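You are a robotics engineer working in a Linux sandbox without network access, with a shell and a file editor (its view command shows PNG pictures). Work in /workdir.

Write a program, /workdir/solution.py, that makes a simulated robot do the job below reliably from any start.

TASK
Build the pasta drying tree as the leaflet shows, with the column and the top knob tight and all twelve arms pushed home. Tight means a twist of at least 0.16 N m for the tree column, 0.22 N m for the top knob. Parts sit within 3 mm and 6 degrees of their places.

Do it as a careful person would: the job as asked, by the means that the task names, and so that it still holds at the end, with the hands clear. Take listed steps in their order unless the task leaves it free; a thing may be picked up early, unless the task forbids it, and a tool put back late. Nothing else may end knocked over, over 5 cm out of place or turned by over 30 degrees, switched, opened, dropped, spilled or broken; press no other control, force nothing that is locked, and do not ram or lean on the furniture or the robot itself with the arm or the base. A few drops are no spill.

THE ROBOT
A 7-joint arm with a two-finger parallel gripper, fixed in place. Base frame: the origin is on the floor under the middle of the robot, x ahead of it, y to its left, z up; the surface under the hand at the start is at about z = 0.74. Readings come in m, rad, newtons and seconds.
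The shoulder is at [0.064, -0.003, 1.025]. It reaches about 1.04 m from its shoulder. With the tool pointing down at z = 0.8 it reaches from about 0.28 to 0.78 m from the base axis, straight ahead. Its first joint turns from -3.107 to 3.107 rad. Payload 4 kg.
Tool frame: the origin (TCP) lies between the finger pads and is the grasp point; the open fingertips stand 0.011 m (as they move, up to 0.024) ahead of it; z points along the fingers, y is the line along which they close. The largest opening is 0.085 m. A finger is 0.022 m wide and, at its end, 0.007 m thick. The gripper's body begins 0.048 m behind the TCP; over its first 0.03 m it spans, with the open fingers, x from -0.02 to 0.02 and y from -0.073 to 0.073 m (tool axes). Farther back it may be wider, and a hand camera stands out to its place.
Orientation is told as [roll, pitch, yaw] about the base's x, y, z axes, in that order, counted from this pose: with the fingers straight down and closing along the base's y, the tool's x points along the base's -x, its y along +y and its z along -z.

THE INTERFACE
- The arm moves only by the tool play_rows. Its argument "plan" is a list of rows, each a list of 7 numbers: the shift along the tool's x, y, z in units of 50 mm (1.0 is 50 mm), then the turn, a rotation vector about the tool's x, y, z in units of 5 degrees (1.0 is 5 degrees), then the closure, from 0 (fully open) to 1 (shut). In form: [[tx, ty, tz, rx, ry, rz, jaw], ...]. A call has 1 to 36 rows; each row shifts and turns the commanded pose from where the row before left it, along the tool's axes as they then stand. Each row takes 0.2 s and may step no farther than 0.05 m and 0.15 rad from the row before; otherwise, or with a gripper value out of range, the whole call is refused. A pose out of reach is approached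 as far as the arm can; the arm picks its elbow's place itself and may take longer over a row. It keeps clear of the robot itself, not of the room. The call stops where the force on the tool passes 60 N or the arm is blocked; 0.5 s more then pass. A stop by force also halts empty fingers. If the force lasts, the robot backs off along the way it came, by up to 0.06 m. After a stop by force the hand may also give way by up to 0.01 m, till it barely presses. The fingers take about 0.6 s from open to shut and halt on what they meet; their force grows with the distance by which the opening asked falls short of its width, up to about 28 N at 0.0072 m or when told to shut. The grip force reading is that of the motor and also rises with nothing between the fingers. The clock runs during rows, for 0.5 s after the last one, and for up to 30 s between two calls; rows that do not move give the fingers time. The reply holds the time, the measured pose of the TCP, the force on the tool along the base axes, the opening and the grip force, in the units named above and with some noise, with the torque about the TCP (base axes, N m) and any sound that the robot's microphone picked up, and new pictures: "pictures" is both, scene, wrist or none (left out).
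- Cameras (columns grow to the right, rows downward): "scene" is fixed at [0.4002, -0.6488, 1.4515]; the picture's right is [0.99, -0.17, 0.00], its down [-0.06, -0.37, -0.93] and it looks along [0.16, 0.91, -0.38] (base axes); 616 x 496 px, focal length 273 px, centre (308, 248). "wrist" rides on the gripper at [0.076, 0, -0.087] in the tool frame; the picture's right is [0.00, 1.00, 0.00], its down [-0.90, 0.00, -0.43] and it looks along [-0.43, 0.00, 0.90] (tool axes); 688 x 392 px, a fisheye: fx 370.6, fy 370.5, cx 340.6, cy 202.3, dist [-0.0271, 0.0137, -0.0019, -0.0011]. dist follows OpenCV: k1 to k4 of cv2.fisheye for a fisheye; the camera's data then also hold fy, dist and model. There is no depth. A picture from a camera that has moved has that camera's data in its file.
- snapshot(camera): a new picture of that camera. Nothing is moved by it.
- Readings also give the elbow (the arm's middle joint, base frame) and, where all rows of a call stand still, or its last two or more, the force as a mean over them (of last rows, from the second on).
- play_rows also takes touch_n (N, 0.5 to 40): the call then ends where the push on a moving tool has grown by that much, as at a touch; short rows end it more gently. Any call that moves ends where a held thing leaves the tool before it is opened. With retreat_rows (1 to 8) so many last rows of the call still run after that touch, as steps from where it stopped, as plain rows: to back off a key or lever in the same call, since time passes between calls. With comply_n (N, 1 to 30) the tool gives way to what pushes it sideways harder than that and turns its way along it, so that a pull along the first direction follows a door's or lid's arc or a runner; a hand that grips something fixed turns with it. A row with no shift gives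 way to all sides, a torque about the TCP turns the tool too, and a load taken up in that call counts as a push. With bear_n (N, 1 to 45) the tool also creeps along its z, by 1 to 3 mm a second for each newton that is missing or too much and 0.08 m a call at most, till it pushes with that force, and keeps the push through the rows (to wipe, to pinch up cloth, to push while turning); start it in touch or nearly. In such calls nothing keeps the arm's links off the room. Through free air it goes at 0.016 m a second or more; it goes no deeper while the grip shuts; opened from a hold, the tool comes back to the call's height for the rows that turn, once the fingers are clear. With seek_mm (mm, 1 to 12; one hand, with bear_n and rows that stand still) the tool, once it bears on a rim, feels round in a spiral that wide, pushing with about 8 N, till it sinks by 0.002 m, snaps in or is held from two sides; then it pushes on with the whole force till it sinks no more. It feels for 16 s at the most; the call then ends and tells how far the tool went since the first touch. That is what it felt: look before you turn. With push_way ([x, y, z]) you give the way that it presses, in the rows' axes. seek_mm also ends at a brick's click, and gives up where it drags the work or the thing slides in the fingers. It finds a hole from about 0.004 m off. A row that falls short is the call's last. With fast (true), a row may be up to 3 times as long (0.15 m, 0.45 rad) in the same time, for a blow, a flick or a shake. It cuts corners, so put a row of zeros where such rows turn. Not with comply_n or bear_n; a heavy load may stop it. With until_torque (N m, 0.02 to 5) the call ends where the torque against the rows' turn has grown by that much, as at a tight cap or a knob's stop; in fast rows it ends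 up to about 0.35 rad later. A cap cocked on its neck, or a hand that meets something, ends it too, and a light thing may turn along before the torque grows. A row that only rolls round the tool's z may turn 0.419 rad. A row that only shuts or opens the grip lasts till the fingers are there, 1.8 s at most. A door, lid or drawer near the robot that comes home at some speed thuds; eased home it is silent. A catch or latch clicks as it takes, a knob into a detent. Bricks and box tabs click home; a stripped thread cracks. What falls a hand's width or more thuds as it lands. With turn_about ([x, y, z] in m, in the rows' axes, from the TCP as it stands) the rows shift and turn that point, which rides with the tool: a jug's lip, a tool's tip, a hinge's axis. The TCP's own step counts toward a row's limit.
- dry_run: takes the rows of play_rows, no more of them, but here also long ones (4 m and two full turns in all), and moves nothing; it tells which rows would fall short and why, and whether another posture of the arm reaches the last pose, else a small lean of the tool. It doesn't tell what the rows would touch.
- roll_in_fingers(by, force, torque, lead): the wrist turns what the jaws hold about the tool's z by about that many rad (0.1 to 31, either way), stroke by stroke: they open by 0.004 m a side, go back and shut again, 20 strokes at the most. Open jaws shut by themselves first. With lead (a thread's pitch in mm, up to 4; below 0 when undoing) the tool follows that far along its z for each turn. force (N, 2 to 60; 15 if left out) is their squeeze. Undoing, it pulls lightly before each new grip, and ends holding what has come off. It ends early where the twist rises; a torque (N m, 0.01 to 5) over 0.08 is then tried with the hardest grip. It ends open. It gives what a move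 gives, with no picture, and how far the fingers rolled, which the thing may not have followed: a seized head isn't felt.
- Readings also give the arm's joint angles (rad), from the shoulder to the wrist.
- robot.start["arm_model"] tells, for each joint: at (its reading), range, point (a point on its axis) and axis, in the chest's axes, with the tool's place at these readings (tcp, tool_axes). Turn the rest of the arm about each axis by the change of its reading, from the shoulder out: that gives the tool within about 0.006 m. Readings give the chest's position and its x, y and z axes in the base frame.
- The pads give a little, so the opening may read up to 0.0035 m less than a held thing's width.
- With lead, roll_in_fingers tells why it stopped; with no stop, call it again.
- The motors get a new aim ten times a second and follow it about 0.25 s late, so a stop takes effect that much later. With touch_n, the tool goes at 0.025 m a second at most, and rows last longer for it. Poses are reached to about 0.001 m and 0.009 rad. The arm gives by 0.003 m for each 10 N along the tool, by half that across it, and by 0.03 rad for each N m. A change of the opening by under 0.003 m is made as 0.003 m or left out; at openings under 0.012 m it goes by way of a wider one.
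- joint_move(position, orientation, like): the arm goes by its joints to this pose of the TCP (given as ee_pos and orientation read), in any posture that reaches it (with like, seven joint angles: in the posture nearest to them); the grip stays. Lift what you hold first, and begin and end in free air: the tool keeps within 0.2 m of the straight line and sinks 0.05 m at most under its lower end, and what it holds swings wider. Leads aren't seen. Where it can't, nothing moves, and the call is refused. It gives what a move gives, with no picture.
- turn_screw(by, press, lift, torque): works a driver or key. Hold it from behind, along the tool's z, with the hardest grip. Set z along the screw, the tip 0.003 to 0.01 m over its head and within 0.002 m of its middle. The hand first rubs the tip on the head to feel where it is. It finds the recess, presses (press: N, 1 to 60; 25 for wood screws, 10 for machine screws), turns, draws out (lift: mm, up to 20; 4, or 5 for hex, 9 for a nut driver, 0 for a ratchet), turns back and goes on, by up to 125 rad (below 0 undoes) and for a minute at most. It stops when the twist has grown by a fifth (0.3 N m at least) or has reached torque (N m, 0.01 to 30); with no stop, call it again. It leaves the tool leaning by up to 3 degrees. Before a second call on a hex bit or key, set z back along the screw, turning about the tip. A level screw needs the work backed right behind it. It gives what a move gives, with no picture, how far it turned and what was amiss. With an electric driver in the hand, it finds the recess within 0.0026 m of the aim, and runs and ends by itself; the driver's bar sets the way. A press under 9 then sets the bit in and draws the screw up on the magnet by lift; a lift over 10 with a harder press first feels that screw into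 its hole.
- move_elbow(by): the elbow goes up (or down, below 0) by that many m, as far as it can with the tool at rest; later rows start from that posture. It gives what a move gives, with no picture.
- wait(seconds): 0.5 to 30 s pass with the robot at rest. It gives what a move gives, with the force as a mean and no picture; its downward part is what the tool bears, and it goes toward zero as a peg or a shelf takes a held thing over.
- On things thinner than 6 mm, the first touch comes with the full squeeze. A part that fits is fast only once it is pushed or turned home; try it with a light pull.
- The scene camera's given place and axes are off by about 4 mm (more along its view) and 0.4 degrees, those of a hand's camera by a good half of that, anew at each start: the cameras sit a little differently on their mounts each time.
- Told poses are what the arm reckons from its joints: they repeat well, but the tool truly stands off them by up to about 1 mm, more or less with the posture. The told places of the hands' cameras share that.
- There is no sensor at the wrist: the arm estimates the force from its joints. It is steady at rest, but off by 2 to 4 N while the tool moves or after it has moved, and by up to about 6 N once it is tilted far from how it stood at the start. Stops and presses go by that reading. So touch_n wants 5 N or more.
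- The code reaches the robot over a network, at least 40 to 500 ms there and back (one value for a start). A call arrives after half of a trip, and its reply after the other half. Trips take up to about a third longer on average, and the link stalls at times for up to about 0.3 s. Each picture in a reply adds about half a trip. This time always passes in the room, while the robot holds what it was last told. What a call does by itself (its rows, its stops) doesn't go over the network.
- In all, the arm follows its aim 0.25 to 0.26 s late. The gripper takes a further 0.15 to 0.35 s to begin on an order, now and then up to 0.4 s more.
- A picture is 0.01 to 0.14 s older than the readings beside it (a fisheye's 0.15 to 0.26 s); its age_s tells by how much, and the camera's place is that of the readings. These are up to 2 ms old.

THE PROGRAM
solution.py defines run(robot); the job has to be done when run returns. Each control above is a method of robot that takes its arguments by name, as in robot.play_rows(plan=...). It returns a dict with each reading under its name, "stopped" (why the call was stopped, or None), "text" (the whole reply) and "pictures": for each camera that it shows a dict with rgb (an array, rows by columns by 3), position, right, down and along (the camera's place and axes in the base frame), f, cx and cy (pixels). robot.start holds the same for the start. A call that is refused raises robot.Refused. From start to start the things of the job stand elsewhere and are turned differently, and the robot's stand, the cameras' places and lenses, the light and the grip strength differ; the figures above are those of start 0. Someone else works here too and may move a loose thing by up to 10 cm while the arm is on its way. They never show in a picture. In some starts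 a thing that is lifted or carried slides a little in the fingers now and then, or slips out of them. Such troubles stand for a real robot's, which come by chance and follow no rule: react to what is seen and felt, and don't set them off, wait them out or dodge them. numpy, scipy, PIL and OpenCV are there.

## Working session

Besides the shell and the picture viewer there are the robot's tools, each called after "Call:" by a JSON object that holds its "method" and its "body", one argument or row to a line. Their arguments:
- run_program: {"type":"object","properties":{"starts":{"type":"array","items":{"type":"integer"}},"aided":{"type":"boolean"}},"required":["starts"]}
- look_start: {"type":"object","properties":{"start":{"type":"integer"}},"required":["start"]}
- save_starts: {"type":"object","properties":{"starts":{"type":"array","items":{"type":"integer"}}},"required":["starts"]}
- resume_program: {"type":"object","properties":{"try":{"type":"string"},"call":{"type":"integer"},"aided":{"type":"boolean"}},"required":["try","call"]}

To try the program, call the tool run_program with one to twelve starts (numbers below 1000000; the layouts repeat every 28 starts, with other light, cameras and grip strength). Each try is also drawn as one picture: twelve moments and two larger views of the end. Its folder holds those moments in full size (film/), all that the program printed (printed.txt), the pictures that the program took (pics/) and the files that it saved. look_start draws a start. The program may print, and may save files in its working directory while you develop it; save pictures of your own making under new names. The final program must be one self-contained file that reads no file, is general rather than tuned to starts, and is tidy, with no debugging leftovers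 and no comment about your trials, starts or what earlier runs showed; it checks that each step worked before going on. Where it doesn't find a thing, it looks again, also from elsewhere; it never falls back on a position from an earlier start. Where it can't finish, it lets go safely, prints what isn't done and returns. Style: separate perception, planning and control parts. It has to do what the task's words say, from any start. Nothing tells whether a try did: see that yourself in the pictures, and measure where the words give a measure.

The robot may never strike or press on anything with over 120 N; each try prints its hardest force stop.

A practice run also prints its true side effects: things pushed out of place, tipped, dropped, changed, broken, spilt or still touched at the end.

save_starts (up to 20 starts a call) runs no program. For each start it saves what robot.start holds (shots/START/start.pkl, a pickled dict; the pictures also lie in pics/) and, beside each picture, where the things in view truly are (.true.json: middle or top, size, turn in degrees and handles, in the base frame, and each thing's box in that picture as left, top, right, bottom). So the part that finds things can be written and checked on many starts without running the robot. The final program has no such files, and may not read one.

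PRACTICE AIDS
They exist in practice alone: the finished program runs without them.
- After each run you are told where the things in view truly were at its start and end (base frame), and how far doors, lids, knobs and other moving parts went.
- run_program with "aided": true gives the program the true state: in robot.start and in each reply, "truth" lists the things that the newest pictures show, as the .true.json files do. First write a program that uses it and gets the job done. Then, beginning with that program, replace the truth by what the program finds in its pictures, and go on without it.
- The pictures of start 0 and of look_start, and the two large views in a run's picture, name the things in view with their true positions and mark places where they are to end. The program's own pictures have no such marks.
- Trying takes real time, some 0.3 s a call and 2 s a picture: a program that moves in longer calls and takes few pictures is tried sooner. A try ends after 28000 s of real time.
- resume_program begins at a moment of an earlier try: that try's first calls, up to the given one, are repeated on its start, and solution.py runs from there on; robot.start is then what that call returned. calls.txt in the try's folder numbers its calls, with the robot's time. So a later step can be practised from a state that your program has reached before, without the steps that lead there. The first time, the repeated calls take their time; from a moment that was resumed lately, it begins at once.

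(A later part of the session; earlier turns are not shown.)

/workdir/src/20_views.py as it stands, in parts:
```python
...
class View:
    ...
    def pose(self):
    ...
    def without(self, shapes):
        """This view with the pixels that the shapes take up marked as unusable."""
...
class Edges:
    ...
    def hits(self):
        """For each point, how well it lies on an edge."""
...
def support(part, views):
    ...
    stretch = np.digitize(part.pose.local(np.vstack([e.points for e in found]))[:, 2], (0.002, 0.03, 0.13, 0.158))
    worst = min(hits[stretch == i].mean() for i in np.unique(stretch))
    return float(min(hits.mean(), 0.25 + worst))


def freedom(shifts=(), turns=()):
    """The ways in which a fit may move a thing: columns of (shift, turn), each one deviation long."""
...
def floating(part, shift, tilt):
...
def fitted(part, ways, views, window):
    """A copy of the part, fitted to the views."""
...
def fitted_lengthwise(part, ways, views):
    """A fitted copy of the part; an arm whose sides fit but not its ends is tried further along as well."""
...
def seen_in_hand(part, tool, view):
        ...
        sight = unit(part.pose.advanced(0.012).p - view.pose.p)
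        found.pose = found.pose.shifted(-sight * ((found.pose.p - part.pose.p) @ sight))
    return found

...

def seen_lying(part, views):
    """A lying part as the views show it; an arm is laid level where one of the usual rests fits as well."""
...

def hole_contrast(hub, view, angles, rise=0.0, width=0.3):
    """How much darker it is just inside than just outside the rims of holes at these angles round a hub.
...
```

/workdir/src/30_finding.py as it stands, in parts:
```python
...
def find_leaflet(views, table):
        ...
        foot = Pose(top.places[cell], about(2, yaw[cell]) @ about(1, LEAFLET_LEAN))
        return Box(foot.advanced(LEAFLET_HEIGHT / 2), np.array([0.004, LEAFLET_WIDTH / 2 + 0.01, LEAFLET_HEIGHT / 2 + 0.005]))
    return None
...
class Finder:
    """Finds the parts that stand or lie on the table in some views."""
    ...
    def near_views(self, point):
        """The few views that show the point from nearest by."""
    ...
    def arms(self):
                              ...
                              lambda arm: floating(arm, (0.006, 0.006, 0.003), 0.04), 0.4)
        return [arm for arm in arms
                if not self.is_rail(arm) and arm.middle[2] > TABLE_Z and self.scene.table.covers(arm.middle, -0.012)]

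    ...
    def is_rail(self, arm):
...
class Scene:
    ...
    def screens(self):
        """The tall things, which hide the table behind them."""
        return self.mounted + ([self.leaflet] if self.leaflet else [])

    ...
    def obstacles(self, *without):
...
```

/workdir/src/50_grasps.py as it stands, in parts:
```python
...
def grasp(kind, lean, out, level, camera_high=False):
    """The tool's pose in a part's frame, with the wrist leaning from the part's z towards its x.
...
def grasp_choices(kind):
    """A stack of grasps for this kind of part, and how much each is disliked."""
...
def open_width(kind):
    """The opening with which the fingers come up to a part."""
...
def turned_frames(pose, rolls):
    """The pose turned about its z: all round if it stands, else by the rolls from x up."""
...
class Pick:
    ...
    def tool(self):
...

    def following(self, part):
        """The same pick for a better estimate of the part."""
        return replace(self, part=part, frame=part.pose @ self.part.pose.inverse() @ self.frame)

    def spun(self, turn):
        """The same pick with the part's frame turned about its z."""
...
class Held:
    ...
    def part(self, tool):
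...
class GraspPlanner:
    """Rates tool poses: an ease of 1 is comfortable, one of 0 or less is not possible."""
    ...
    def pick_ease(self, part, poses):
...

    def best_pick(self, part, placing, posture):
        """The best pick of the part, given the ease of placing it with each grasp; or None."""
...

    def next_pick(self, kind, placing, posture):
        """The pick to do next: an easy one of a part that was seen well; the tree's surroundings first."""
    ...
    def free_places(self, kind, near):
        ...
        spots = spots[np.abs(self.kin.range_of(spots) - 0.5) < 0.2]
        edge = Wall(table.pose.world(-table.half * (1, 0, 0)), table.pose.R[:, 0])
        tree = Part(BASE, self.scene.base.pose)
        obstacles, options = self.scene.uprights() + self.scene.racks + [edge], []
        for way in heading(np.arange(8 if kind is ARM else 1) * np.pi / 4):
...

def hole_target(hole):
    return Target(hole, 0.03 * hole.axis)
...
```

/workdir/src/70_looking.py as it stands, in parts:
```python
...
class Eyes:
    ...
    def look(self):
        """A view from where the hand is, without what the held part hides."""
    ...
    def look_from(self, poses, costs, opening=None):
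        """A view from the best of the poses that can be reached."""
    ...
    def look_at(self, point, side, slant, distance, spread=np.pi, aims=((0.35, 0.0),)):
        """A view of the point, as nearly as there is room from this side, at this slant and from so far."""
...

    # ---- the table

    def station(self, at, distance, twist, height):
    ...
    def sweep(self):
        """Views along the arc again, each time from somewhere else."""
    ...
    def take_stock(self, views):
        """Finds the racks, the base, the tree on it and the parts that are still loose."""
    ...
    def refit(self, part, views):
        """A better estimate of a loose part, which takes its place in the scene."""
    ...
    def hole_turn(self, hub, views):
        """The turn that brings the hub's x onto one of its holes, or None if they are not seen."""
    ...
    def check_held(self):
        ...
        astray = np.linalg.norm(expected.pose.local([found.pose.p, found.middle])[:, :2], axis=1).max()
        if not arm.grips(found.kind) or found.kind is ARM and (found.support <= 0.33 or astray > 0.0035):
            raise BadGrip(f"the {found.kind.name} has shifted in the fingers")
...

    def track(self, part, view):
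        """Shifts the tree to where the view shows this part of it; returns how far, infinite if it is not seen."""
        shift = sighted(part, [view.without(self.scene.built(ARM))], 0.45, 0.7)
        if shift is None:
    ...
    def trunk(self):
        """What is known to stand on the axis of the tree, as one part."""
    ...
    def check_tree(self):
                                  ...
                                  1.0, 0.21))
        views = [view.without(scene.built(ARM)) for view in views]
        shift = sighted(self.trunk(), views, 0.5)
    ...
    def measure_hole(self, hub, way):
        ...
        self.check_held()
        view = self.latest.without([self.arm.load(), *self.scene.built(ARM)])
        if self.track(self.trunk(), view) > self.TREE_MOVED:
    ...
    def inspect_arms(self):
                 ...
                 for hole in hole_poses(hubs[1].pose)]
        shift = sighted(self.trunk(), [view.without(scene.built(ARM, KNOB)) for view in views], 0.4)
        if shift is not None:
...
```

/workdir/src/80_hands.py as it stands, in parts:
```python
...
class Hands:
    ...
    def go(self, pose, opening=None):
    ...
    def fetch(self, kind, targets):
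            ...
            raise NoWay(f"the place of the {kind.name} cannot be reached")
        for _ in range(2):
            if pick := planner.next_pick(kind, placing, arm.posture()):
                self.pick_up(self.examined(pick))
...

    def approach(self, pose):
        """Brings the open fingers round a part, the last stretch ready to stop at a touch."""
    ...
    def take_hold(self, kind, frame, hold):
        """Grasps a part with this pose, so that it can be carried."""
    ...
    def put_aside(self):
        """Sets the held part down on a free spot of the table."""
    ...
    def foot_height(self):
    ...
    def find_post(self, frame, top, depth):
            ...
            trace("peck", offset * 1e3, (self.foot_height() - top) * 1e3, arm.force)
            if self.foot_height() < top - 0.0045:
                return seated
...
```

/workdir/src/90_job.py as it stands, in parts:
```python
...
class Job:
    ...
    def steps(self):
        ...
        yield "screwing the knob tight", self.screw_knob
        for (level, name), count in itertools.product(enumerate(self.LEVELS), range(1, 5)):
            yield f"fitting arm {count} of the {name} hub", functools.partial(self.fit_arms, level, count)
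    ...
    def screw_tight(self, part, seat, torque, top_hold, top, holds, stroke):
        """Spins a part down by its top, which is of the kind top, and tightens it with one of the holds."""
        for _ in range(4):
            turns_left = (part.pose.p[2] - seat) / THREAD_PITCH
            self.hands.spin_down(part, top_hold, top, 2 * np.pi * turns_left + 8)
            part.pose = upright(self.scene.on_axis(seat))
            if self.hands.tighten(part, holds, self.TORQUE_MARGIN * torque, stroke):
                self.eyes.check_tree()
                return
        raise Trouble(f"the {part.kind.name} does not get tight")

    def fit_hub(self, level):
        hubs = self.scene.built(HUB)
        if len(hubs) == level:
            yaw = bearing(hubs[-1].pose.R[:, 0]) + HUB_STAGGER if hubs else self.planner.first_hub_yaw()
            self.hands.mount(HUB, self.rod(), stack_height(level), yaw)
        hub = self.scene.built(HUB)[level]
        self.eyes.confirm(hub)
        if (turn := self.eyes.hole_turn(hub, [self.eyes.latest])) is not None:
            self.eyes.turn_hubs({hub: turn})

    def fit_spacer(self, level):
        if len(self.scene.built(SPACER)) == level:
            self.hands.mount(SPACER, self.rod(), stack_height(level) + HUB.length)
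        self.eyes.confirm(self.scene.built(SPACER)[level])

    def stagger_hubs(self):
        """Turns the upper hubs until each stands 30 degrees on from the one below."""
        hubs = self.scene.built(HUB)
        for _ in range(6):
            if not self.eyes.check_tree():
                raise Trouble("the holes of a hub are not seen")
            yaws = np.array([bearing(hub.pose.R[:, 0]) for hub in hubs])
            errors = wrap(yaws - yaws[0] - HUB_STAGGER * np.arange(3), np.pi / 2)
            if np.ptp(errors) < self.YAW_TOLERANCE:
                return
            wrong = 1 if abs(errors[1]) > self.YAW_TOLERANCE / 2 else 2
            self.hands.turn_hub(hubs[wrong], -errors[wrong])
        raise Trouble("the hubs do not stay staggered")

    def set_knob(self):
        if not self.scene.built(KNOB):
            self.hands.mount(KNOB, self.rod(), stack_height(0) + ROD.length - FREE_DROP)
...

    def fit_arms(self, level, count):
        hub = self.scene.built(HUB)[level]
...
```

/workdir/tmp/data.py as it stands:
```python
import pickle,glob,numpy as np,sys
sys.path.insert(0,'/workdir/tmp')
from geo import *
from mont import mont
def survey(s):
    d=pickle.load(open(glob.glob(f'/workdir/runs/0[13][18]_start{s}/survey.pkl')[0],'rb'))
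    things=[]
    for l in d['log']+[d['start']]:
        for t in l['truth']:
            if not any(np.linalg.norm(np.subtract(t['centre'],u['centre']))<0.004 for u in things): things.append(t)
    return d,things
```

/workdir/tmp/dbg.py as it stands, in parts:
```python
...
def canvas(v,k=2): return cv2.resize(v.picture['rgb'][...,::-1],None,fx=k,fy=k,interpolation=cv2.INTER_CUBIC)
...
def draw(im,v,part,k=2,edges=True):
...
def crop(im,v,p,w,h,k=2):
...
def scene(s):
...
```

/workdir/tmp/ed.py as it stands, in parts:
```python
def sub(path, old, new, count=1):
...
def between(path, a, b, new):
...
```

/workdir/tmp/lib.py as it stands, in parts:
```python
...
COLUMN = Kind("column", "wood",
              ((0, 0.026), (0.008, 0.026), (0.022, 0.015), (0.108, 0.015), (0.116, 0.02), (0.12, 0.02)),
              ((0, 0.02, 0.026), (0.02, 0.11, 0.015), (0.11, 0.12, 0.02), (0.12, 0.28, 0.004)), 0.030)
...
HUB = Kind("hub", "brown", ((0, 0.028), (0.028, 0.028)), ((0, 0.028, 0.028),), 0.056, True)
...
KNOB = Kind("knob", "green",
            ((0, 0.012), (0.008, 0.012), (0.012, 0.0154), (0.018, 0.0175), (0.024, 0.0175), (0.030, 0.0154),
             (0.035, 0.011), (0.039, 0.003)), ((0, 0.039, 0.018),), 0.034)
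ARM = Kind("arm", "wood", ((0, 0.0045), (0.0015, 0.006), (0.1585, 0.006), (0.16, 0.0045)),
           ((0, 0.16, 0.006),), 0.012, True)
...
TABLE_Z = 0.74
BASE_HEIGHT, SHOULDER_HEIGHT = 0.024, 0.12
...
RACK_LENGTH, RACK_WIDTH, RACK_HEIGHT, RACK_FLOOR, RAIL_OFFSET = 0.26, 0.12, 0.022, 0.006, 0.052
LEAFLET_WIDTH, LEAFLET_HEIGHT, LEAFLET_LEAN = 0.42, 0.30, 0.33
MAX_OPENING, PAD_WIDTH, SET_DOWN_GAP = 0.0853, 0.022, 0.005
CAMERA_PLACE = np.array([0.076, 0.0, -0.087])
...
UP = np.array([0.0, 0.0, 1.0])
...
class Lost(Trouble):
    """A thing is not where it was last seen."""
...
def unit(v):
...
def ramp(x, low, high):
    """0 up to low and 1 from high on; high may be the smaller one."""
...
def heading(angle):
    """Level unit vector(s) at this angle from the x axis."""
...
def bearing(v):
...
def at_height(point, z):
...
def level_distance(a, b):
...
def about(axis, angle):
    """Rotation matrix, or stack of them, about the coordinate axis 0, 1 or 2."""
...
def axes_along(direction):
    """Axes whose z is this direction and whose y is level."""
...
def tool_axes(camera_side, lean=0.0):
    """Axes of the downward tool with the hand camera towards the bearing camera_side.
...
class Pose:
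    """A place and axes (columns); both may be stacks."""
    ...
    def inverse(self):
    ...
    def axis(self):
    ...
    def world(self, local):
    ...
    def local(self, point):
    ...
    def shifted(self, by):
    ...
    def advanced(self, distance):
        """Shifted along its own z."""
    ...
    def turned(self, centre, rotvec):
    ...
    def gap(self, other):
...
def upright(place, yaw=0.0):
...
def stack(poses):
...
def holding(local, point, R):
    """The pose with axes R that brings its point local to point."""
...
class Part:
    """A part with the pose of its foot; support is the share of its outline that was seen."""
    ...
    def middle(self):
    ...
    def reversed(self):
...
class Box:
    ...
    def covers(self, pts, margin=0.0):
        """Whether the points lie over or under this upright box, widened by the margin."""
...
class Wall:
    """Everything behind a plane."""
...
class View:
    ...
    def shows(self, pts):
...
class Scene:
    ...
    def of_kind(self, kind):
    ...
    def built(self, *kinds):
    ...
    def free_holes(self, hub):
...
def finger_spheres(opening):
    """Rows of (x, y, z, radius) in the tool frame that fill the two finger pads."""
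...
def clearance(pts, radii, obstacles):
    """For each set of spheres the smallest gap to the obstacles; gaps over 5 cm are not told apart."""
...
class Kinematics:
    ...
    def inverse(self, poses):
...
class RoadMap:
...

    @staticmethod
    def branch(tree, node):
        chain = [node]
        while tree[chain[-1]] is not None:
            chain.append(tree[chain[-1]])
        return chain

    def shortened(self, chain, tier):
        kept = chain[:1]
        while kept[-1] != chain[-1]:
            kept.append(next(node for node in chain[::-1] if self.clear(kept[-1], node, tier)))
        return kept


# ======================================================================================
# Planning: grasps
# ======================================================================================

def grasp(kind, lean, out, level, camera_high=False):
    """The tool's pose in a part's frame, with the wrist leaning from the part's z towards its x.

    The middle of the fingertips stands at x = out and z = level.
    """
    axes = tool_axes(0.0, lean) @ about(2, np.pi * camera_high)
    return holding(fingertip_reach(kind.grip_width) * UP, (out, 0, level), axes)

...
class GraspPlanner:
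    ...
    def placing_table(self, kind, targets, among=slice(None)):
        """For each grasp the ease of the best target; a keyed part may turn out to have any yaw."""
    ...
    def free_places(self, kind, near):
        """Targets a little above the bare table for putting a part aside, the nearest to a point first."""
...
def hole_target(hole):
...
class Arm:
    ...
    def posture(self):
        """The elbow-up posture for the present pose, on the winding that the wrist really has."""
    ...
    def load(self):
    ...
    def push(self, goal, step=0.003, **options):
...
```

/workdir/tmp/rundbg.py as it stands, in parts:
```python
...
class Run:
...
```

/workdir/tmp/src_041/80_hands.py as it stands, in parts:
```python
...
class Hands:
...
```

View /workdir/tmp/a.png

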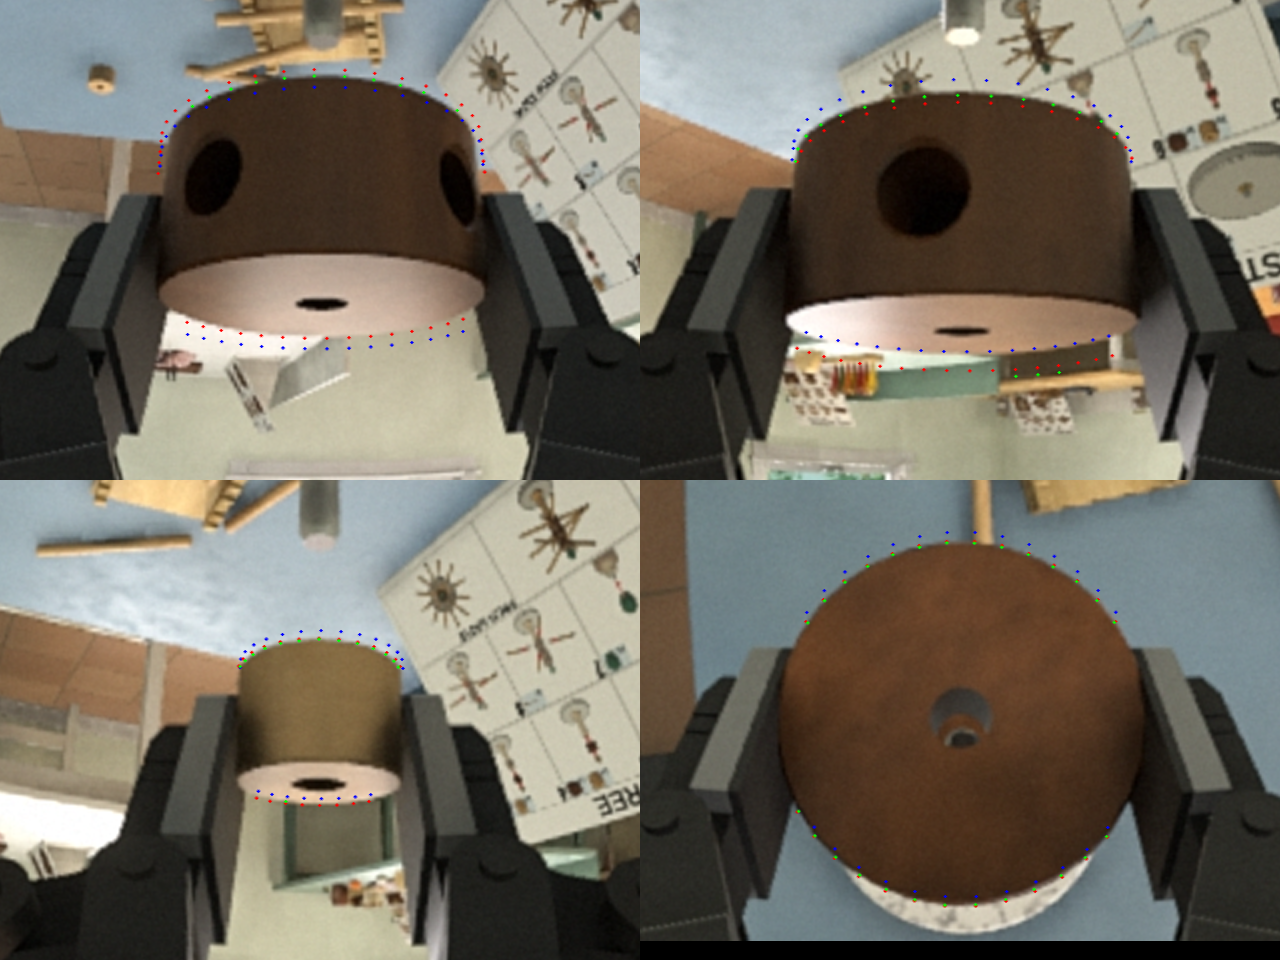

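```bash
cd /workdir && cat > tmp/t_f.py <<'E'
import sys; sys.path.insert(0,'/workdir/tmp')
from rundbg import *
lib.trace=lambda *a:None
ims=[]
for name,i in (('042_start4',170),('042_start5',150),('042_start5',135),('042_start5',390),('042_start5',308),('042_start4',482)):
    r=Run(name); v=r.view(i); lk=v.maps['look']; L=v.maps['light']; y,rd=lk[...,0],lk[...,1]
    g=ramp(L,130,170)*ramp(rd,0.10,0.16)*ramp(y,0.4,0.3)
    im=canvas(v,1).astype(np.float32); m=np.dstack([g,np.maximum(v.maps['wood'],v.maps['brown']),g])*255
    ims+= [im.astype(np.uint8)[60:,150:540],m.astype(np.uint8)[60:,150:540]]
mont(ims,4,'tmp/a.png',0.9)
E
python3 tmp/t_f.py
```

```text
(no output)
```

View /workdir/tmp/a.png

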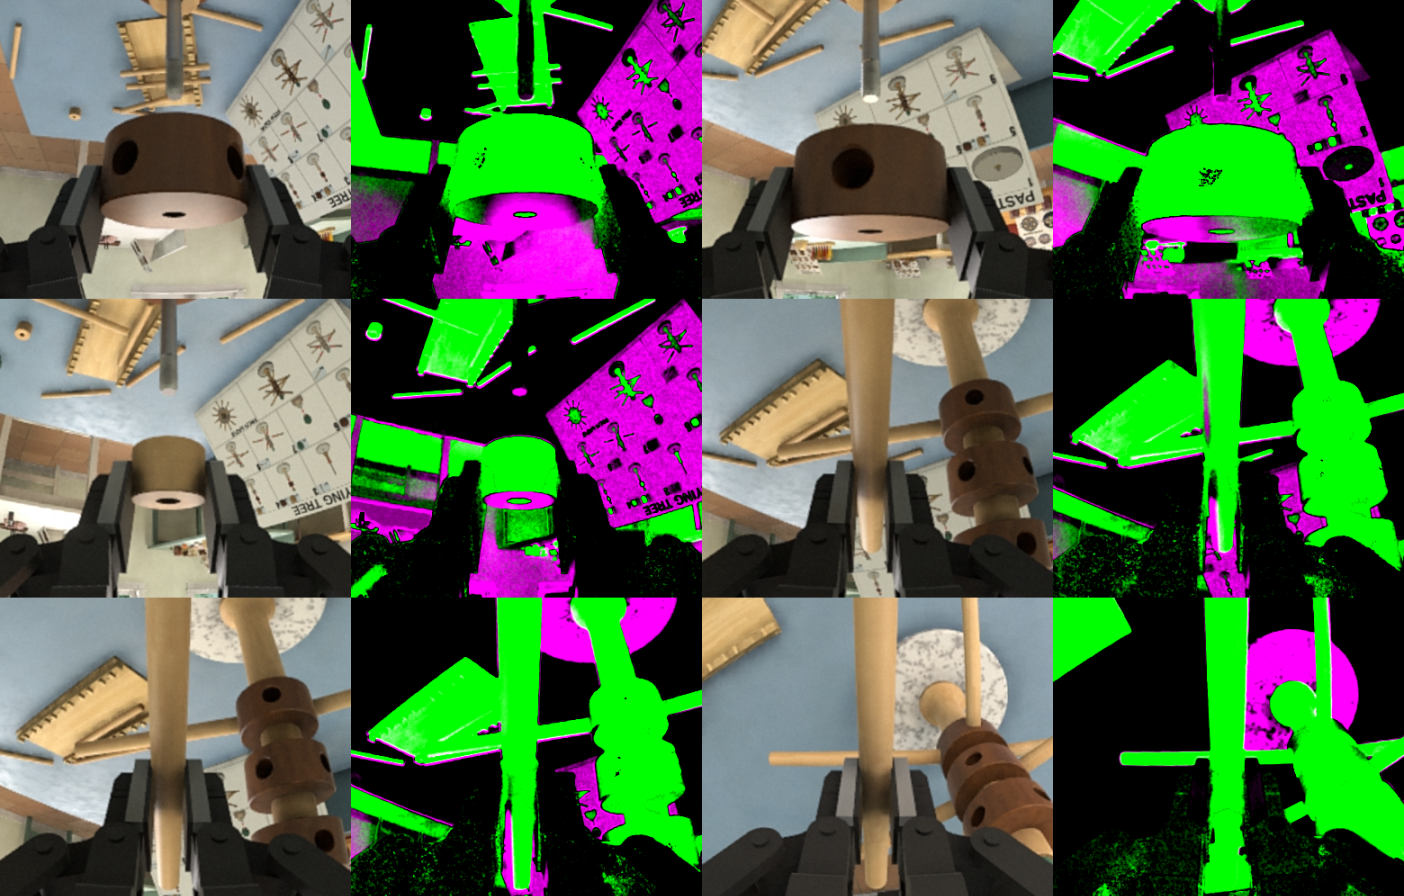

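```bash
cd /workdir && cat > tmp/e1.py <<'E'
import sys; sys.path.insert(0,'/workdir/tmp')
from ed import *
sub('20_views.py','''    worst = min(hits[stretch == i].mean() for i in np.unique(stretch))
    return float(min(hits.mean(), 0.25 + worst))''','''    means = [hits[stretch == i].mean() for i, least in enumerate((6, 16, 16, 16, 6)) if np.sum(stretch == i) >= least]
    return float(min(hits.mean(), 0.25 + min(means, default=0.0)))''')
sub('20_views.py','''        found.pose = found.pose.shifted(-sight * ((found.pose.p - part.pose.p) @ sight))''',
'''        found.pose = found.pose.shifted(-sight * np.clip((found.pose.p - part.pose.p) @ sight, -0.002, 0.002))''')
sub('50_grasps.py','''        return replace(self, part=part, frame=part.pose @ self.part.pose.inverse() @ self.frame)''',
'''        old = self.part
        frame = self.frame.turned(old.middle, np.cross(old.pose.axis, part.pose.axis)).shifted(part.middle - old.middle)
        return replace(self, part=part, frame=frame)''')
sub('70_looking.py','''astray > 0.0035''','''astray > 0.006''')
sub('70_looking.py','''    def track(self, part, view):''','''    def past_arms(self, view):
        """The view without the arms that may hide a part of the trunk."""
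        towards = unit(at_height(view.pose.p - self.scene.base.pose.p, 0))
        return view.without([arm for arm in self.scene.built(ARM) if arm.pose.axis @ towards > -0.35])

    def track(self, part, view):''')
sub('70_looking.py','''[view.without(self.scene.built(ARM))], 0.45, 0.7)''','''[self.past_arms(view)], 0.45, 0.7)''')
sub('70_looking.py','''views = [view.without(scene.built(ARM)) for view in views]''','''views = [self.past_arms(view) for view in views]''')
sub('70_looking.py','''self.latest.without([self.arm.load(), *self.scene.built(ARM)])''','''self.past_arms(self.latest.without([self.arm.load()]))''')
sub('70_looking.py','''[view.without(scene.built(ARM, KNOB)) for view in views]''','''[self.past_arms(view.without(scene.built(KNOB))) for view in views]''')
sub('80_hands.py','''if self.foot_height() < top - 0.0045:''','''if self.foot_height() < top - min(0.009, (top - frame.p[2]) / 2):''')
E
python3 tmp/e1.py && ./build.sh && python3 tmp/t_hand.py 042_start5 | awk '$1==308||$1==354||$1==390||$1==623||$1==364||$1==534' | cut -c1-170
cat > tmp/t_corner.py <<'E'
import sys,time; sys.path.insert(0,'/workdir/tmp')
from dbg import *
lib.trace=lambda *a:None
for s in range(14):
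    sc,kin=scene(s); pl=GraspPlanner(kin,sc); arms=sorted(sc.of_kind(ARM),key=lambda a:-a.support)[:12]
    ax=sc.base.pose.p
    sc.mounted=[Part(COLUMN,upright(at_height(ax,TABLE_Z+BASE_HEIGHT)))]
    n=len(grasp_choices(ARM)[1]); txt=''; t0=time.time()
    for a in arms:
        sc.loose=[a]; p=pl.best_pick(a,np.ones(n),np.zeros(6))
        if p is None or p.score<0.9:
            loc=min([k.pose.local([a.pose.p,a.reversed().p]) for k in sc.racks],key=lambda l:np.abs(l.mean(0)[:2]/(.13,.06)).max())
            txt+=f"\n    {None if p is None else round(p.score,2)} {a.middle.round(3)} rack {loc.round(3).tolist()}"
    print(s,'base',ax[:2].round(3),'nearest',min(level_distance(a.middle,ax) for a in arms).round(3),'%.1fs'%(time.time()-t0),txt)
E
python3 tmp/t_corner.py
```

```text
308 arm     sup 0.57 0.69 mid [-0.4  0.   0.4] tip [ 0.3 -0.1  2.3] pitch -1.5 true (array([0.8, 0.6, 2.9]), 20) 0.25s
354 arm     sup 0.71 0.72 mid [ 0.4 -0.2 -0.2] tip [ 0.5 -0.1 -0.1] pitch -0.1 true (array([ 0. , -0. , -0.1]), 77) 0.01s
364 arm     sup 0.28 0.88 mid [4.  0.7 1.9] tip [ 1.1  0.3 13.8] pitch -8.8 true (array([-0.7, -1.1,  0.8]), 76) 0.21s
390 arm     sup 0.65 0.71 mid [ 0.4 -0.5 -0.1] tip [ 0.5 -0.3  0. ] pitch -0.1 true (array([-0.1, -0. ,  0.2]), 100) 0.01s
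534 arm     sup 0.10 0.89 mid [1.2 1.7 0.8] tip [1.9 1.6 2.7] pitch -1.4 true (array([ 4. , -0. ,  2.6]), 19) 0.02s
623 arm     sup 0.75 0.70 mid [ 0.9  0.2 -0.2] tip [1.  0.2 0. ] pitch -0.2 true (array([-0.8,  0.4, -0.1]), 30) 0.01s
0 base [0.439 0.292] nearest 0.155 1.3s 
    0.53 [0.365 0.48  0.747] rack [[-0.142, 0.101, 0.007], [-0.136, -0.059, 0.007]]
1 base [0.572 0.032] nearest 0.235 1.7s 
2 base [ 0.36  -0.083] nearest 0.159 2.1s 
3 base [0.426 0.325] nearest 0.177 1.2s 
    None [ 0.888 -0.011  0.746] rack [[-0.177, 0.139, 0.002], [-0.146, -0.018, 0.009]]
4 base [0.579 0.048] nearest 0.242 1.0s 
5 base [0.447 0.064] nearest 0.141 1.3s 
    None [ 0.539 -0.211  0.753] rack [[-0.064, -0.034, 0.013], [0.096, -0.028, 0.013]]
6 base [0.457 0.069] nearest 0.17 1.4s 
7 base [0.45  0.266] nearest 0.137 1.5s 
8 base [ 0.465 -0.128] nearest 0.212 1.7s 
9 base [0.479 0.428] nearest 0.141 1.1s 
10 base [0.541 0.094] nearest 0.185 1.7s 
    0.65 [0.617 0.572 0.748] rack [[0.139, -0.143, 0.005], [0.21, -0.0, 0.01]]
11 base [0.381 0.406] nearest 0.193 1.3s 
    0.7 [0.801 0.193 0.742] rack [[-0.182, -0.017, 0.005], [-0.089, -0.147, -0.001]]
12 base [0.335 0.254] nearest 0.201 1.5s 
    0.77 [0.523 0.182 0.747] rack [[0.139, -0.015, 0.009], [0.17, 0.142, 0.006]]
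13 base [0.376 0.313] nearest 0.114 1.4s 
    0.83 [0.32  0.592 0.747] rack [[-0.168, 0.026, 0.008], [-0.131, -0.13, 0.007]]
```

```bash
cd /workdir && cat > tmp/t_g.py <<'E'
import sys,time; sys.path.insert(0,'/workdir/tmp')
from dbg import *
import t_scene
lib.trace=lambda *a:None
vs,th,sc0=t_scene.prepared(3)
sc,kin=scene(3); pl=GraspPlanner(kin,sc); arms=sorted(sc.of_kind(ARM),key=lambda a:-a.support)
print([(a.middle.round(3).tolist(),round(a.support,2)) for a in arms])
a=[a for a in arms if a.middle[0]>0.88][0]; print(kin.shoulder,a.pose.p,a.reversed().p,sc.leaflet.pose.p,sc.table.pose.p,sc.table.half,[t for t in th if t['centre'][0]>0.8])
ims=[]
for v in vs:
    if v.shows(a.middle)[0]:
        im=canvas(v,2); draw(im,v,a,2,False); ims.append(crop(im,v,a.middle,600,400,2))
mont(ims[:4],2,'tmp/a.png')
E
python3 tmp/t_g.py
```

```text
[([0.523, 0.009, 0.746], 1.0), ([0.202, 0.405, 0.748], 0.99), ([0.172, 0.712, 0.749], 0.99), ([0.684, 0.016, 0.749], 0.98), ([0.888, -0.011, 0.746], 0.95), ([0.269, 0.618, 0.765], 0.87), ([0.774, 0.145, 0.762], 0.84), ([0.74, 0.211, 0.761], 0.83), ([0.238, 0.65, 0.763], 0.79), ([0.331, 0.558, 0.764], 0.78), ([0.392, 0.498, 0.764], 0.74), ([0.846, 0.098, 0.762], 0.68)]
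[ 0.06   -0.0001  1.0247] [ 0.8573 -0.0852  0.7423] [0.9183 0.0626 0.7489] [0.8185 0.3727 0.8819] [0.5752 0.3873 0.74  ] [0.357 0.702 0.   ] []
```

View /workdir/tmp/a.png

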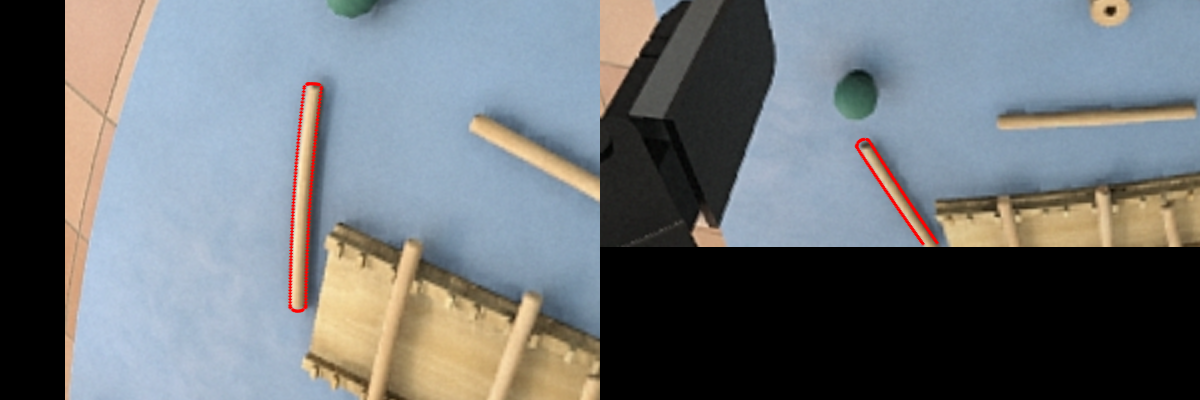

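```bash
cd /workdir && cat > tmp/t_h.py <<'E'
import sys,time; sys.path.insert(0,'/workdir/tmp')
from rundbg import *
lib.trace=lambda *a:None
r=Run('042_start4'); st=r.state(614); sc=st['scene']; pl=GraspPlanner(st['kin'],sc)
hub=sc.built(HUB)[2]; hole=sc.free_holes(hub)[0]; print('hole',np.degrees(bearing(hole.axis)),hole.p,'loose',[(a.middle,a.pose.axis) for a in sc.loose])
g,c=grasp_choices(ARM); t=pl.placing_table(ARM,[hole_target(hole)])
print(len(t),(t>0).sum())
for i in np.argsort(c-t)[:8]: print(round(t[i],2),round(c[i],2),'tilt',round(np.arccos(-g.axis[i][2])-np.pi/2,2),g.p[i])
for part in sc.loose:
    p=pl.best_pick(part,t,np.zeros(6)); print(p and p.score)
    p=pl.best_pick(part,np.ones(len(t)),np.zeros(6)); print(p and p.score)
    places=pl.free_places(ARM,part.middle)[::4]; p=pl.best_pick(part,pl.placing_table(ARM,places),np.zeros(6)); print(p and p.score)
E
python3 tmp/t_h.py
```

```text
hole 48.03003879779939 [0.5842 0.0532 0.994 ] loose [(array([ 0.6384, -0.4893,  0.7438]), array([ 0.997 , -0.0773, -0.0023]))]
200 158
1.0 0.0 tilt -0.2 [0.0172 0.     0.0849]
1.0 0.05 tilt -0.2 [0.0217 0.     0.0849]
1.0 0.08 tilt -0.3 [0.0177 0.     0.0872]
1.0 0.13 tilt -0.3 [0.0222 0.     0.0872]
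1.0 0.14 tilt -0.3 [0.0177 0.     0.1022]
1.0 0.19 tilt -0.3 [0.0222 0.     0.1022]
1.0 0.25 tilt -0.3 [0.0222 0.     0.1172]
0.82 0.2 tilt -0.45 [0.0178 0.     0.0907]
-1.013557490602819
-0.06574520529716812
-0.06574520529716812
```

```bash
cd /workdir && cat > tmp/e2.py <<'E'
import sys; sys.path.insert(0,'/workdir/tmp')
from ed import *
between('20_views.py','def seen_lying(part, views):','def hole_contrast','''def laid_down(arm, views):
    """The arm laid level on one of the usual rests, if that fits the views about as well as its own pose."""
    rests = TABLE_Z + np.array([ARM.radius, ARM.radius + RACK_FLOOR, RACK_HEIGHT])
    ends = np.maximum([arm.pose.p[2], arm.reversed().p[2]], rests[0])
    rest = rests[np.argmin(np.abs(rests - ends.mean()))]
    if np.abs(ends - rest).max() < 0.004:
        pose = holding(ARM.length / 2 * UP, at_height(arm.middle, rest), axes_along(at_height(arm.pose.axis, 0)))
        level = fitted(Part(ARM, pose), freedom(0.003 * np.eye(3)[:2], [0.03 * UP]), views, 0.003)
        if level.support > arm.support - 0.15:
            return level
    one, other = at_height(arm.pose.p, ends[0]), at_height(arm.reversed().p, ends[1])
    return replace(arm, pose=Pose(one, axes_along(other - one)))


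def seen_lying(part, views):
    """A lying part as the views show it."""
    found = fitted_lengthwise(part, lambda guess: floating(guess, (0.005, 0.005, 0.003), 0.04), views)
    return laid_down(found, views) if part.kind is ARM else found


''')
sub('30_finding.py','''        return [arm for arm in arms
                if not self.is_rail(arm) and arm.middle[2] > TABLE_Z and self.scene.table.covers(arm.middle, -0.012)]''',
'''        return [laid_down(arm, self.near_views(arm.middle) or self.views) for arm in arms
                if not self.is_rail(arm) and arm.middle[2] > TABLE_Z and self.scene.table.covers(arm.middle, -0.012)]''')
sub('30_finding.py','''        return Box(foot.advanced(LEAFLET_HEIGHT / 2), np.array([0.004, LEAFLET_WIDTH / 2 + 0.01, LEAFLET_HEIGHT / 2 + 0.005]))''',
'''        half = np.array([0.004, LEAFLET_WIDTH / 2 + 0.01, LEAFLET_HEIGHT / 2 + 0.005])
        return Box(foot @ upright((0.002, 0, LEAFLET_HEIGHT / 2)), half)''')
sub('30_finding.py','''        """The tall things, which hide the table behind them."""
        return self.mounted + ([self.leaflet] if self.leaflet else [])''','''        """The tall things, which hide the table behind them; but not the leaflet's foot, where a part may lie."""
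        return self.mounted + ([replace(self.leaflet, pose=self.leaflet.pose.advanced(0.025))] if self.leaflet else [])

    def near_edge(self):
        """The drop at the table's edge on the robot's side, as an obstacle for parts."""
        return Wall(self.table.pose.world(-self.table.half * (1, 0, 0)), self.table.pose.R[:, 0])''')
sub('50_grasps.py','''        edge = Wall(table.pose.world(-table.half * (1, 0, 0)), table.pose.R[:, 0])
''','')
sub('50_grasps.py','''self.scene.racks + [edge], []''','''self.scene.racks + [self.scene.near_edge()], []''')
between('50_grasps.py','    def following(self, part):','    def spun','')
sub('50_grasps.py','''def hole_target(hole):''','''class ShovePlanner:
    """Plans how the shut fingers push a part over the ground, out of a corner or into reach."""

    RUN_UP, LIFT, VEER = 0.007, 0.05, 0.5

    def __init__(self, planner, part):
        self.planner, self.part = planner, part
        self.obstacles = planner.scene.obstacles(part)[1:] + [planner.scene.near_edge()]
        nudges = self.grid(0.006, 0.001)
        self.nudge = nudges[np.argmax(np.minimum(self.room(nudges), 0) - 0.2 * np.linalg.norm(nudges, axis=1))]

    @staticmethod
    def grid(reach, step):
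        marks = np.arange(-reach, reach + step / 2, step)
        return np.array(list(itertools.product(marks, marks, [0.0])))

    def room(self, shifts):
        spheres = self.part.spheres()
        return clearance(spheres[:, :3] + shifts[:, None] + 0.002 * UP, spheres[:, 3], self.obstacles)

    def passable(self, shifts):
        """Whether the part gets no deeper into anything on these ways; nudge takes it out of what it leans on."""
        least = np.min([self.room(self.nudge + share * shifts) for share in np.linspace(0.1, 1, 10)], 0)
        return least > min(self.room(self.nudge[None])[0], 0) - 0.001

    def goals(self):
        """The shifts after which the part would be easy to pick up."""
        grasps, costs = grasp_choices(self.part.kind)
        grasps = grasps[np.argsort(costs)[:40]][::2]
        tools = [self.planner.pick_frames(self.part, (0.0,))[::1 + 2 * self.part.standing][None] @ grasps[:, None]][0]
        shifts = self.grid(0.16, 0.02)
        shifts = shifts[self.passable(shifts)]
        ease = self.planner.pick_ease(self.part, Pose(tools.p + shifts[:, None, None], tools.R))
        return shifts[ease.max((1, 2)) > 0.6]

    def pushes(self):
        """Triples of a point on the part, the way into it there, and the shift; friction lets an end veer."""
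        part, kind = self.part, self.part.kind
        for eighth in range(0, 8, 1 if part.standing else 2):
            way = heading(bearing(part.pose.R[:, 0 if part.standing else 2]) + eighth * np.pi / 4)
            on_end = not part.standing and eighth % 4 == 0
            point = part.middle - (kind.length / 2 * part.pose.axis * (1 - eighth / 2) if on_end else kind.radius * way)
            for veer, length in itertools.product((0, -self.VEER, self.VEER) if on_end else (0,), (0.025, 0.05, 0.09)):
                yield point, way, length * heading(bearing(way) + veer)

    def touching(self, point, way):
        """Tool poses in which the shut fingertips touch the part at this point and do not lean over it."""
        part, fingers, side, poses = self.part, finger_spheres(0.0), np.cross(UP, way), []
        ground = part.pose.p[2] if part.standing else max(TABLE_Z, point[2] - part.kind.radius)
        for lean, eighth, quarter in itertools.product((0.0, 0.25, 0.5, 0.8, 1.1), range(2, 7), range(4)):
            R = tool_axes(bearing(way) + eighth * np.pi / 4, lean) @ about(2, quarter * np.pi / 2)
            pts = fingers[:, :3] @ R.T
            tip = pts[pts[:, 2] < pts[:, 2].min() + 0.006]
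            place = at_height(point - ((tip @ way).max() + 0.0035) * way, ground + 0.006 - tip[:, 2].min())
            left, right = (tip @ side).max() + 0.001, (tip @ side).min() - 0.001
            poses += [Pose(place - aside * side, R) for aside in ((left + right) / 2, left, right)]
        return stack(poses)

    def path(self):
        """The tool's poses from above the start of the push to above its end."""
        goals = self.goals()

        def to_go(shift):
            return np.linalg.norm(goals - shift, axis=1).min(initial=1.0)

        pushes = [push for push in self.pushes() if to_go(push[2]) < to_go(0.0) and self.passable(push[2][None])[0]]
        for point, way, shift in sorted(pushes, key=lambda push: to_go(push[2]) + 0.1 * np.linalg.norm(push[2])):
            steps = np.cumsum([self.LIFT * UP - self.RUN_UP * way, -self.LIFT * UP, (self.RUN_UP + 0.003) * way,
                               shift / 2, shift / 2, -0.004 * way, self.LIFT * UP], axis=0)
            poses = self.touching(point, way)
            ease = self.planner.ease([(poses.shifted(self.nudge + step), 0.0) for step in steps], [self.part])
            merit = ease - 0.3 * (1 + poses.axis[:, 2]) - 0.3 * (np.arange(len(ease)) % 3 > 0)
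            if ease.max() > 0:
                return [poses[np.argmax(np.where(ease > 0, merit, -np.inf))].shifted(step) for step in steps]
        raise Lost(f"the {self.part.kind.name} lies where it can neither be picked up nor pushed away")


def hole_target(hole):''')
between('50_grasps.py','    def best_pick(self','    def next_pick','''    @staticmethod
    def pick_frames(part, rolls):
        """All the poses of a loose part that are alike."""
        ends = [part.pose] + ([part.reversed()] if part.kind.reversible and not part.standing else [])
        return stack([frame for end in ends for frame in turned_frames(end, rolls)])

    def best_pick(self, part, placing, posture):
        """The best pick of the part, given the ease of placing it with each grasp; or None."""
        grasps, costs = grasp_choices(part.kind)
        useful, frames = np.flatnonzero(placing > 0), self.pick_frames(part, self.PICK_ROLLS)
        if not len(useful):
            return None
        poses = frames[None] @ grasps[useful][:, None]
        ease, later, roll = self.pick_ease(part, poses), placing[useful, None], self.kin.inverse(poses)[..., 5]
        score = np.minimum(ease, later) + 0.3 * (ease + later) - costs[useful, None]
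        score -= 0.01 * np.abs(roll - posture[5]) + 0.5 * np.abs(poses.R[..., 2, 1])
        g, f = np.unravel_index(np.argmax(np.where(ease > 0, score, -np.inf)), score.shape)
        return Pick(part, frames[f], grasps[useful[g]], float(score[g, f])) if ease[g, f] > 0 else None

    def cornered(self, part, posture):
        """Whether the part could not be picked up even if all other loose parts were gone."""
        alone = GraspPlanner(self.kin, replace(self.scene, loose=[]))
        return alone.best_pick(part, np.ones(len(grasp_choices(part.kind)[1])), posture) is None

''')
sub('50_grasps.py','''        grasps = grasps[np.argsort(costs)[:40]][::2]
        tools = [self.planner.pick_frames(self.part, (0.0,))[::1 + 2 * self.part.standing][None] @ grasps[:, None]][0]
''','''        frames = self.planner.pick_frames(self.part, (0.0,))[::3 if self.part.standing else 1]
        tools = frames[None] @ grasps[np.argsort(costs)[:45:2], None]
''')
between('80_hands.py','        for _ in range(2):\n            if pick := planner.next_pick','    def approach(self','''        for _ in range(4):
            if self.pick_up(kind, placing):
                return
            if self.pick_up(kind, planner.placing_table(kind, planner.free_places(kind, arm.pose.p)[::4])):
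                self.put_aside()
            elif parts := self.scene.of_kind(kind):
                self.shove(max(parts, key=self.scene.trust))
            else:
                break
        raise Lost(f"no {kind.name} is seen where it can be picked up")

    def pick_up(self, kind, placing):
        """Picks up a part with a grasp that suits placing; returns whether there was room to take one."""
        arm, planner = self.arm, self.planner
        for _ in range(4):
            if not (pick := planner.next_pick(kind, placing, arm.posture())):
                break
            trace("pick", kind.name, pick.score, "lean", np.arccos(-pick.grasp.axis[2]), pick.grasp.p * 1e3)
            views = self.examine(pick)
            part = self.eyes.refit(pick.part, views)
            if pick := planner.best_pick(part, placing, arm.posture()):
                trace("   anew", pick.score, "lean", np.arccos(-pick.grasp.axis[2]), pick.grasp.p * 1e3)
                if kind is HUB:
                    pick = pick.spun(self.eyes.hole_turn(Part(HUB, pick.frame), views) or 0.0)
                self.lift(pick)
                return True
        return False

    def examine(self, pick):
        """Close views of the part to be picked; the last one is from the start of the pick."""
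        kind, views = pick.part.kind, []
        start = pick.tool.advanced(-self.planner.BACK_OFF)
        if not pick.part.standing:
            options = list(itertools.product((-0.09, 0.09, -0.06, 0.06, 0.0), (0.02, 0.07, 0.14)))
            poses = [start.shifted(aside * start.R[:, 1] + rise * UP) for aside, rise in options]
            costs = [3 * rise - 6 * abs(aside) for aside, rise in options]
            views.append(self.eyes.look_from(poses, costs, open_width(kind)))
        elif kind is HUB and unit(start.world(CAMERA_PLACE) - pick.part.middle)[2] > 0.75:
            views.append(self.eyes.look_at(pick.part.middle, bearing(start.R[:, 0]), 0.9, 0.18))
        self.go(start, open_width(kind))
        return views + [self.eyes.look()]

    def lift(self, pick):
        part, start = pick.part, pick.tool.advanced(-self.planner.BACK_OFF)
        if np.any(np.array(self.arm.pose.gap(start)) > (0.02, 0.12)):
            self.go(start)
        try:
            self.take_hold(part.kind, pick.frame, pick.grasp)
        except Lost:
            self.scene.misses.append(part.middle)
            raise
        self.scene.loose.remove(part)
        self.arm.move(self.arm.aim.shifted(self.planner.LIFT * UP), step=0.012)

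    def shove(self, part):
        """Pushes a part that cannot be picked up towards where it can, and looks where it has gone."""
        arm, eyes = self.arm, self.eyes
        part = eyes.refit(part, eyes.look_across(part))
        above, start, touch, _, end, *_ = ShovePlanner(self.planner, part).path()
        trace("shove", part.middle, start.p, end.p - touch.p, start.R.T.ravel())
        arm.grip(0)
        self.go(above)
        for pose in (start, touch, end):
            if arm.push(pose, step=0.004, touch_n=7):
                break
        trace("shoved", (arm.pose.p - end.p) * 1e3, arm.force)
        arm.move(arm.pose.shifted(0.004 * unit(start.p - touch.p)))
        arm.move(arm.aim.shifted(above.p - start.p))
        eyes.take_stock(eyes.look_across(replace(part, pose=part.pose.shifted(end.p - touch.p))) + eyes.sweep())

''')
sub('70_looking.py','''    # ---- the table
''','''    def look_across(self, part):
        """Two views of a part on the table, one from either side of it."""
        across = bearing(part.pose.axis) + np.pi / 2
        self.arm.grip(MAX_OPENING / 2)
        return [self.look_at(part.middle, across + turn, 0.4, 0.22, aims=((0.3, 0.0), (0.3, 0.4), (0.3, -0.4)))
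                for turn in (0, np.pi)]

    # ---- the table
''')
sub('90_job.py','''        for (level, name), count in''','''        yield "making room at the arms", self.free_arms
        for (level, name), count in''')
sub('90_job.py','''    def fit_arms(self, level, count):''','''    def free_arms(self):
        """Pushes out the arms that lie cornered, while the tree is still slim; what fails is left for later."""
        for _ in range(4):
            cornered = [arm for arm in self.scene.of_kind(ARM) if self.planner.cornered(arm, self.arm.posture())]
            if not cornered:
                break
            with contextlib.suppress(Trouble):
                self.hands.shove(max(cornered, key=self.scene.trust))

    def fit_arms(self, level, count):''')
E
python3 tmp/e2.py && ./build.sh && cat > tmp/t_shove.py <<'E'
import sys,time; sys.path.insert(0,'/workdir/tmp')
from dbg import *
from rundbg import Run
lib.trace=lambda *a:None
def show(pl,a):
    t0=time.time(); print('part',a.middle,np.degrees(bearing(a.pose.axis)).round(),'cornered',pl.cornered(a,np.zeros(6)))
    for k in range(3):
        sp=ShovePlanner(pl,a); g=sp.goals(); print('  nudge',sp.nudge,'goals',len(g),g[np.argmin(np.linalg.norm(g,axis=1))] if len(g) else None)
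        try: p=sp.path()
        except Lost as e: print('  ',e); return
        sh=p[4].p-p[2].p; print('  start',p[1].p,'shift',sh,'axis',p[1].axis,'x',p[1].R[:,0],'%.1fs'%(time.time()-t0))
        a.pose=a.pose.shifted(sh)
        if not pl.cornered(a,np.zeros(6)): print('  free'); return
for s,pt in ((3,(0.888,-0.011,0.746)),(5,(0.539,-0.211,0.753))):
    sc,kin=scene(s); pl=GraspPlanner(kin,sc); sc.loose=sc.of_kind(ARM)
    a=min(sc.loose,key=lambda a:np.linalg.norm(a.middle-pt))
    a.pose=holding(ARM.length/2*UP,at_height(a.middle,0.746 if s==3 else 0.752),axes_along(at_height(a.pose.axis,0))); show(pl,a)
r=Run('042_start4'); st=r.state(643); sc=st['scene']; pl=GraspPlanner(st['kin'],sc); sc.leaflet.pose=sc.leaflet.pose@upright((0.002,0,0))
a=Part(ARM,holding(ARM.length/2*UP,(0.796,-0.198,0.746),axes_along(heading(np.radians(-94))))); sc.loose=[a]; show(pl,a)
vs=[r.view(i) for i in r.pics if 624<=i<=639]; print([(p.middle,p.support) for p in Finder(vs,replace(sc,loose=[])).arms()])
E
python3 tmp/t_shove.py
```

```text
part [ 0.8878 -0.0113  0.746 ] 68.0 cornered True
  nudge [0. 0. 0.] goals 2 [-0.12 -0.14  0.  ]
  start [0.9135 0.0798 0.7679] shift [-0.0343 -0.0832  0.    ] axis [ 0.4432 -0.1829 -0.8776] x [-0.8112  0.3348 -0.4794] 0.2s
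  nudge [0. 0. 0.] goals 27 [-0.06 -0.    0.  ]
  start [ 0.8847 -0.0057  0.7679] shift [-0.07   -0.0565  0.    ] axis [ 0.4432 -0.1829 -0.8776] x [-0.8112  0.3348 -0.4794] 0.6s
  free
part [ 0.5391 -0.2114  0.752 ] 97.0 cornered True
  nudge [0. 0. 0.] goals 25 [-0.02 -0.    0.  ]
  start [ 0.5413 -0.3058  0.7727] shift [-0.0144  0.0204  0.    ] axis [-0.  0. -1.] x [-0.9933 -0.1156  0.    ] 0.6s
  free
part [ 0.796 -0.198  0.746] -94.0 cornered True
  nudge [0. 0. 0.] goals 50 [-0.04 -0.    0.  ]
  start [ 0.7819 -0.3007  0.766 ] shift [-0.0375  0.0818  0.    ] axis [ 0.5414  0.4706 -0.6967] x [0.5258 0.4571 0.7174] 0.7s
  free
[(array([ 0.7974, -0.1991,  0.746 ]), 0.924752116730768)]
```

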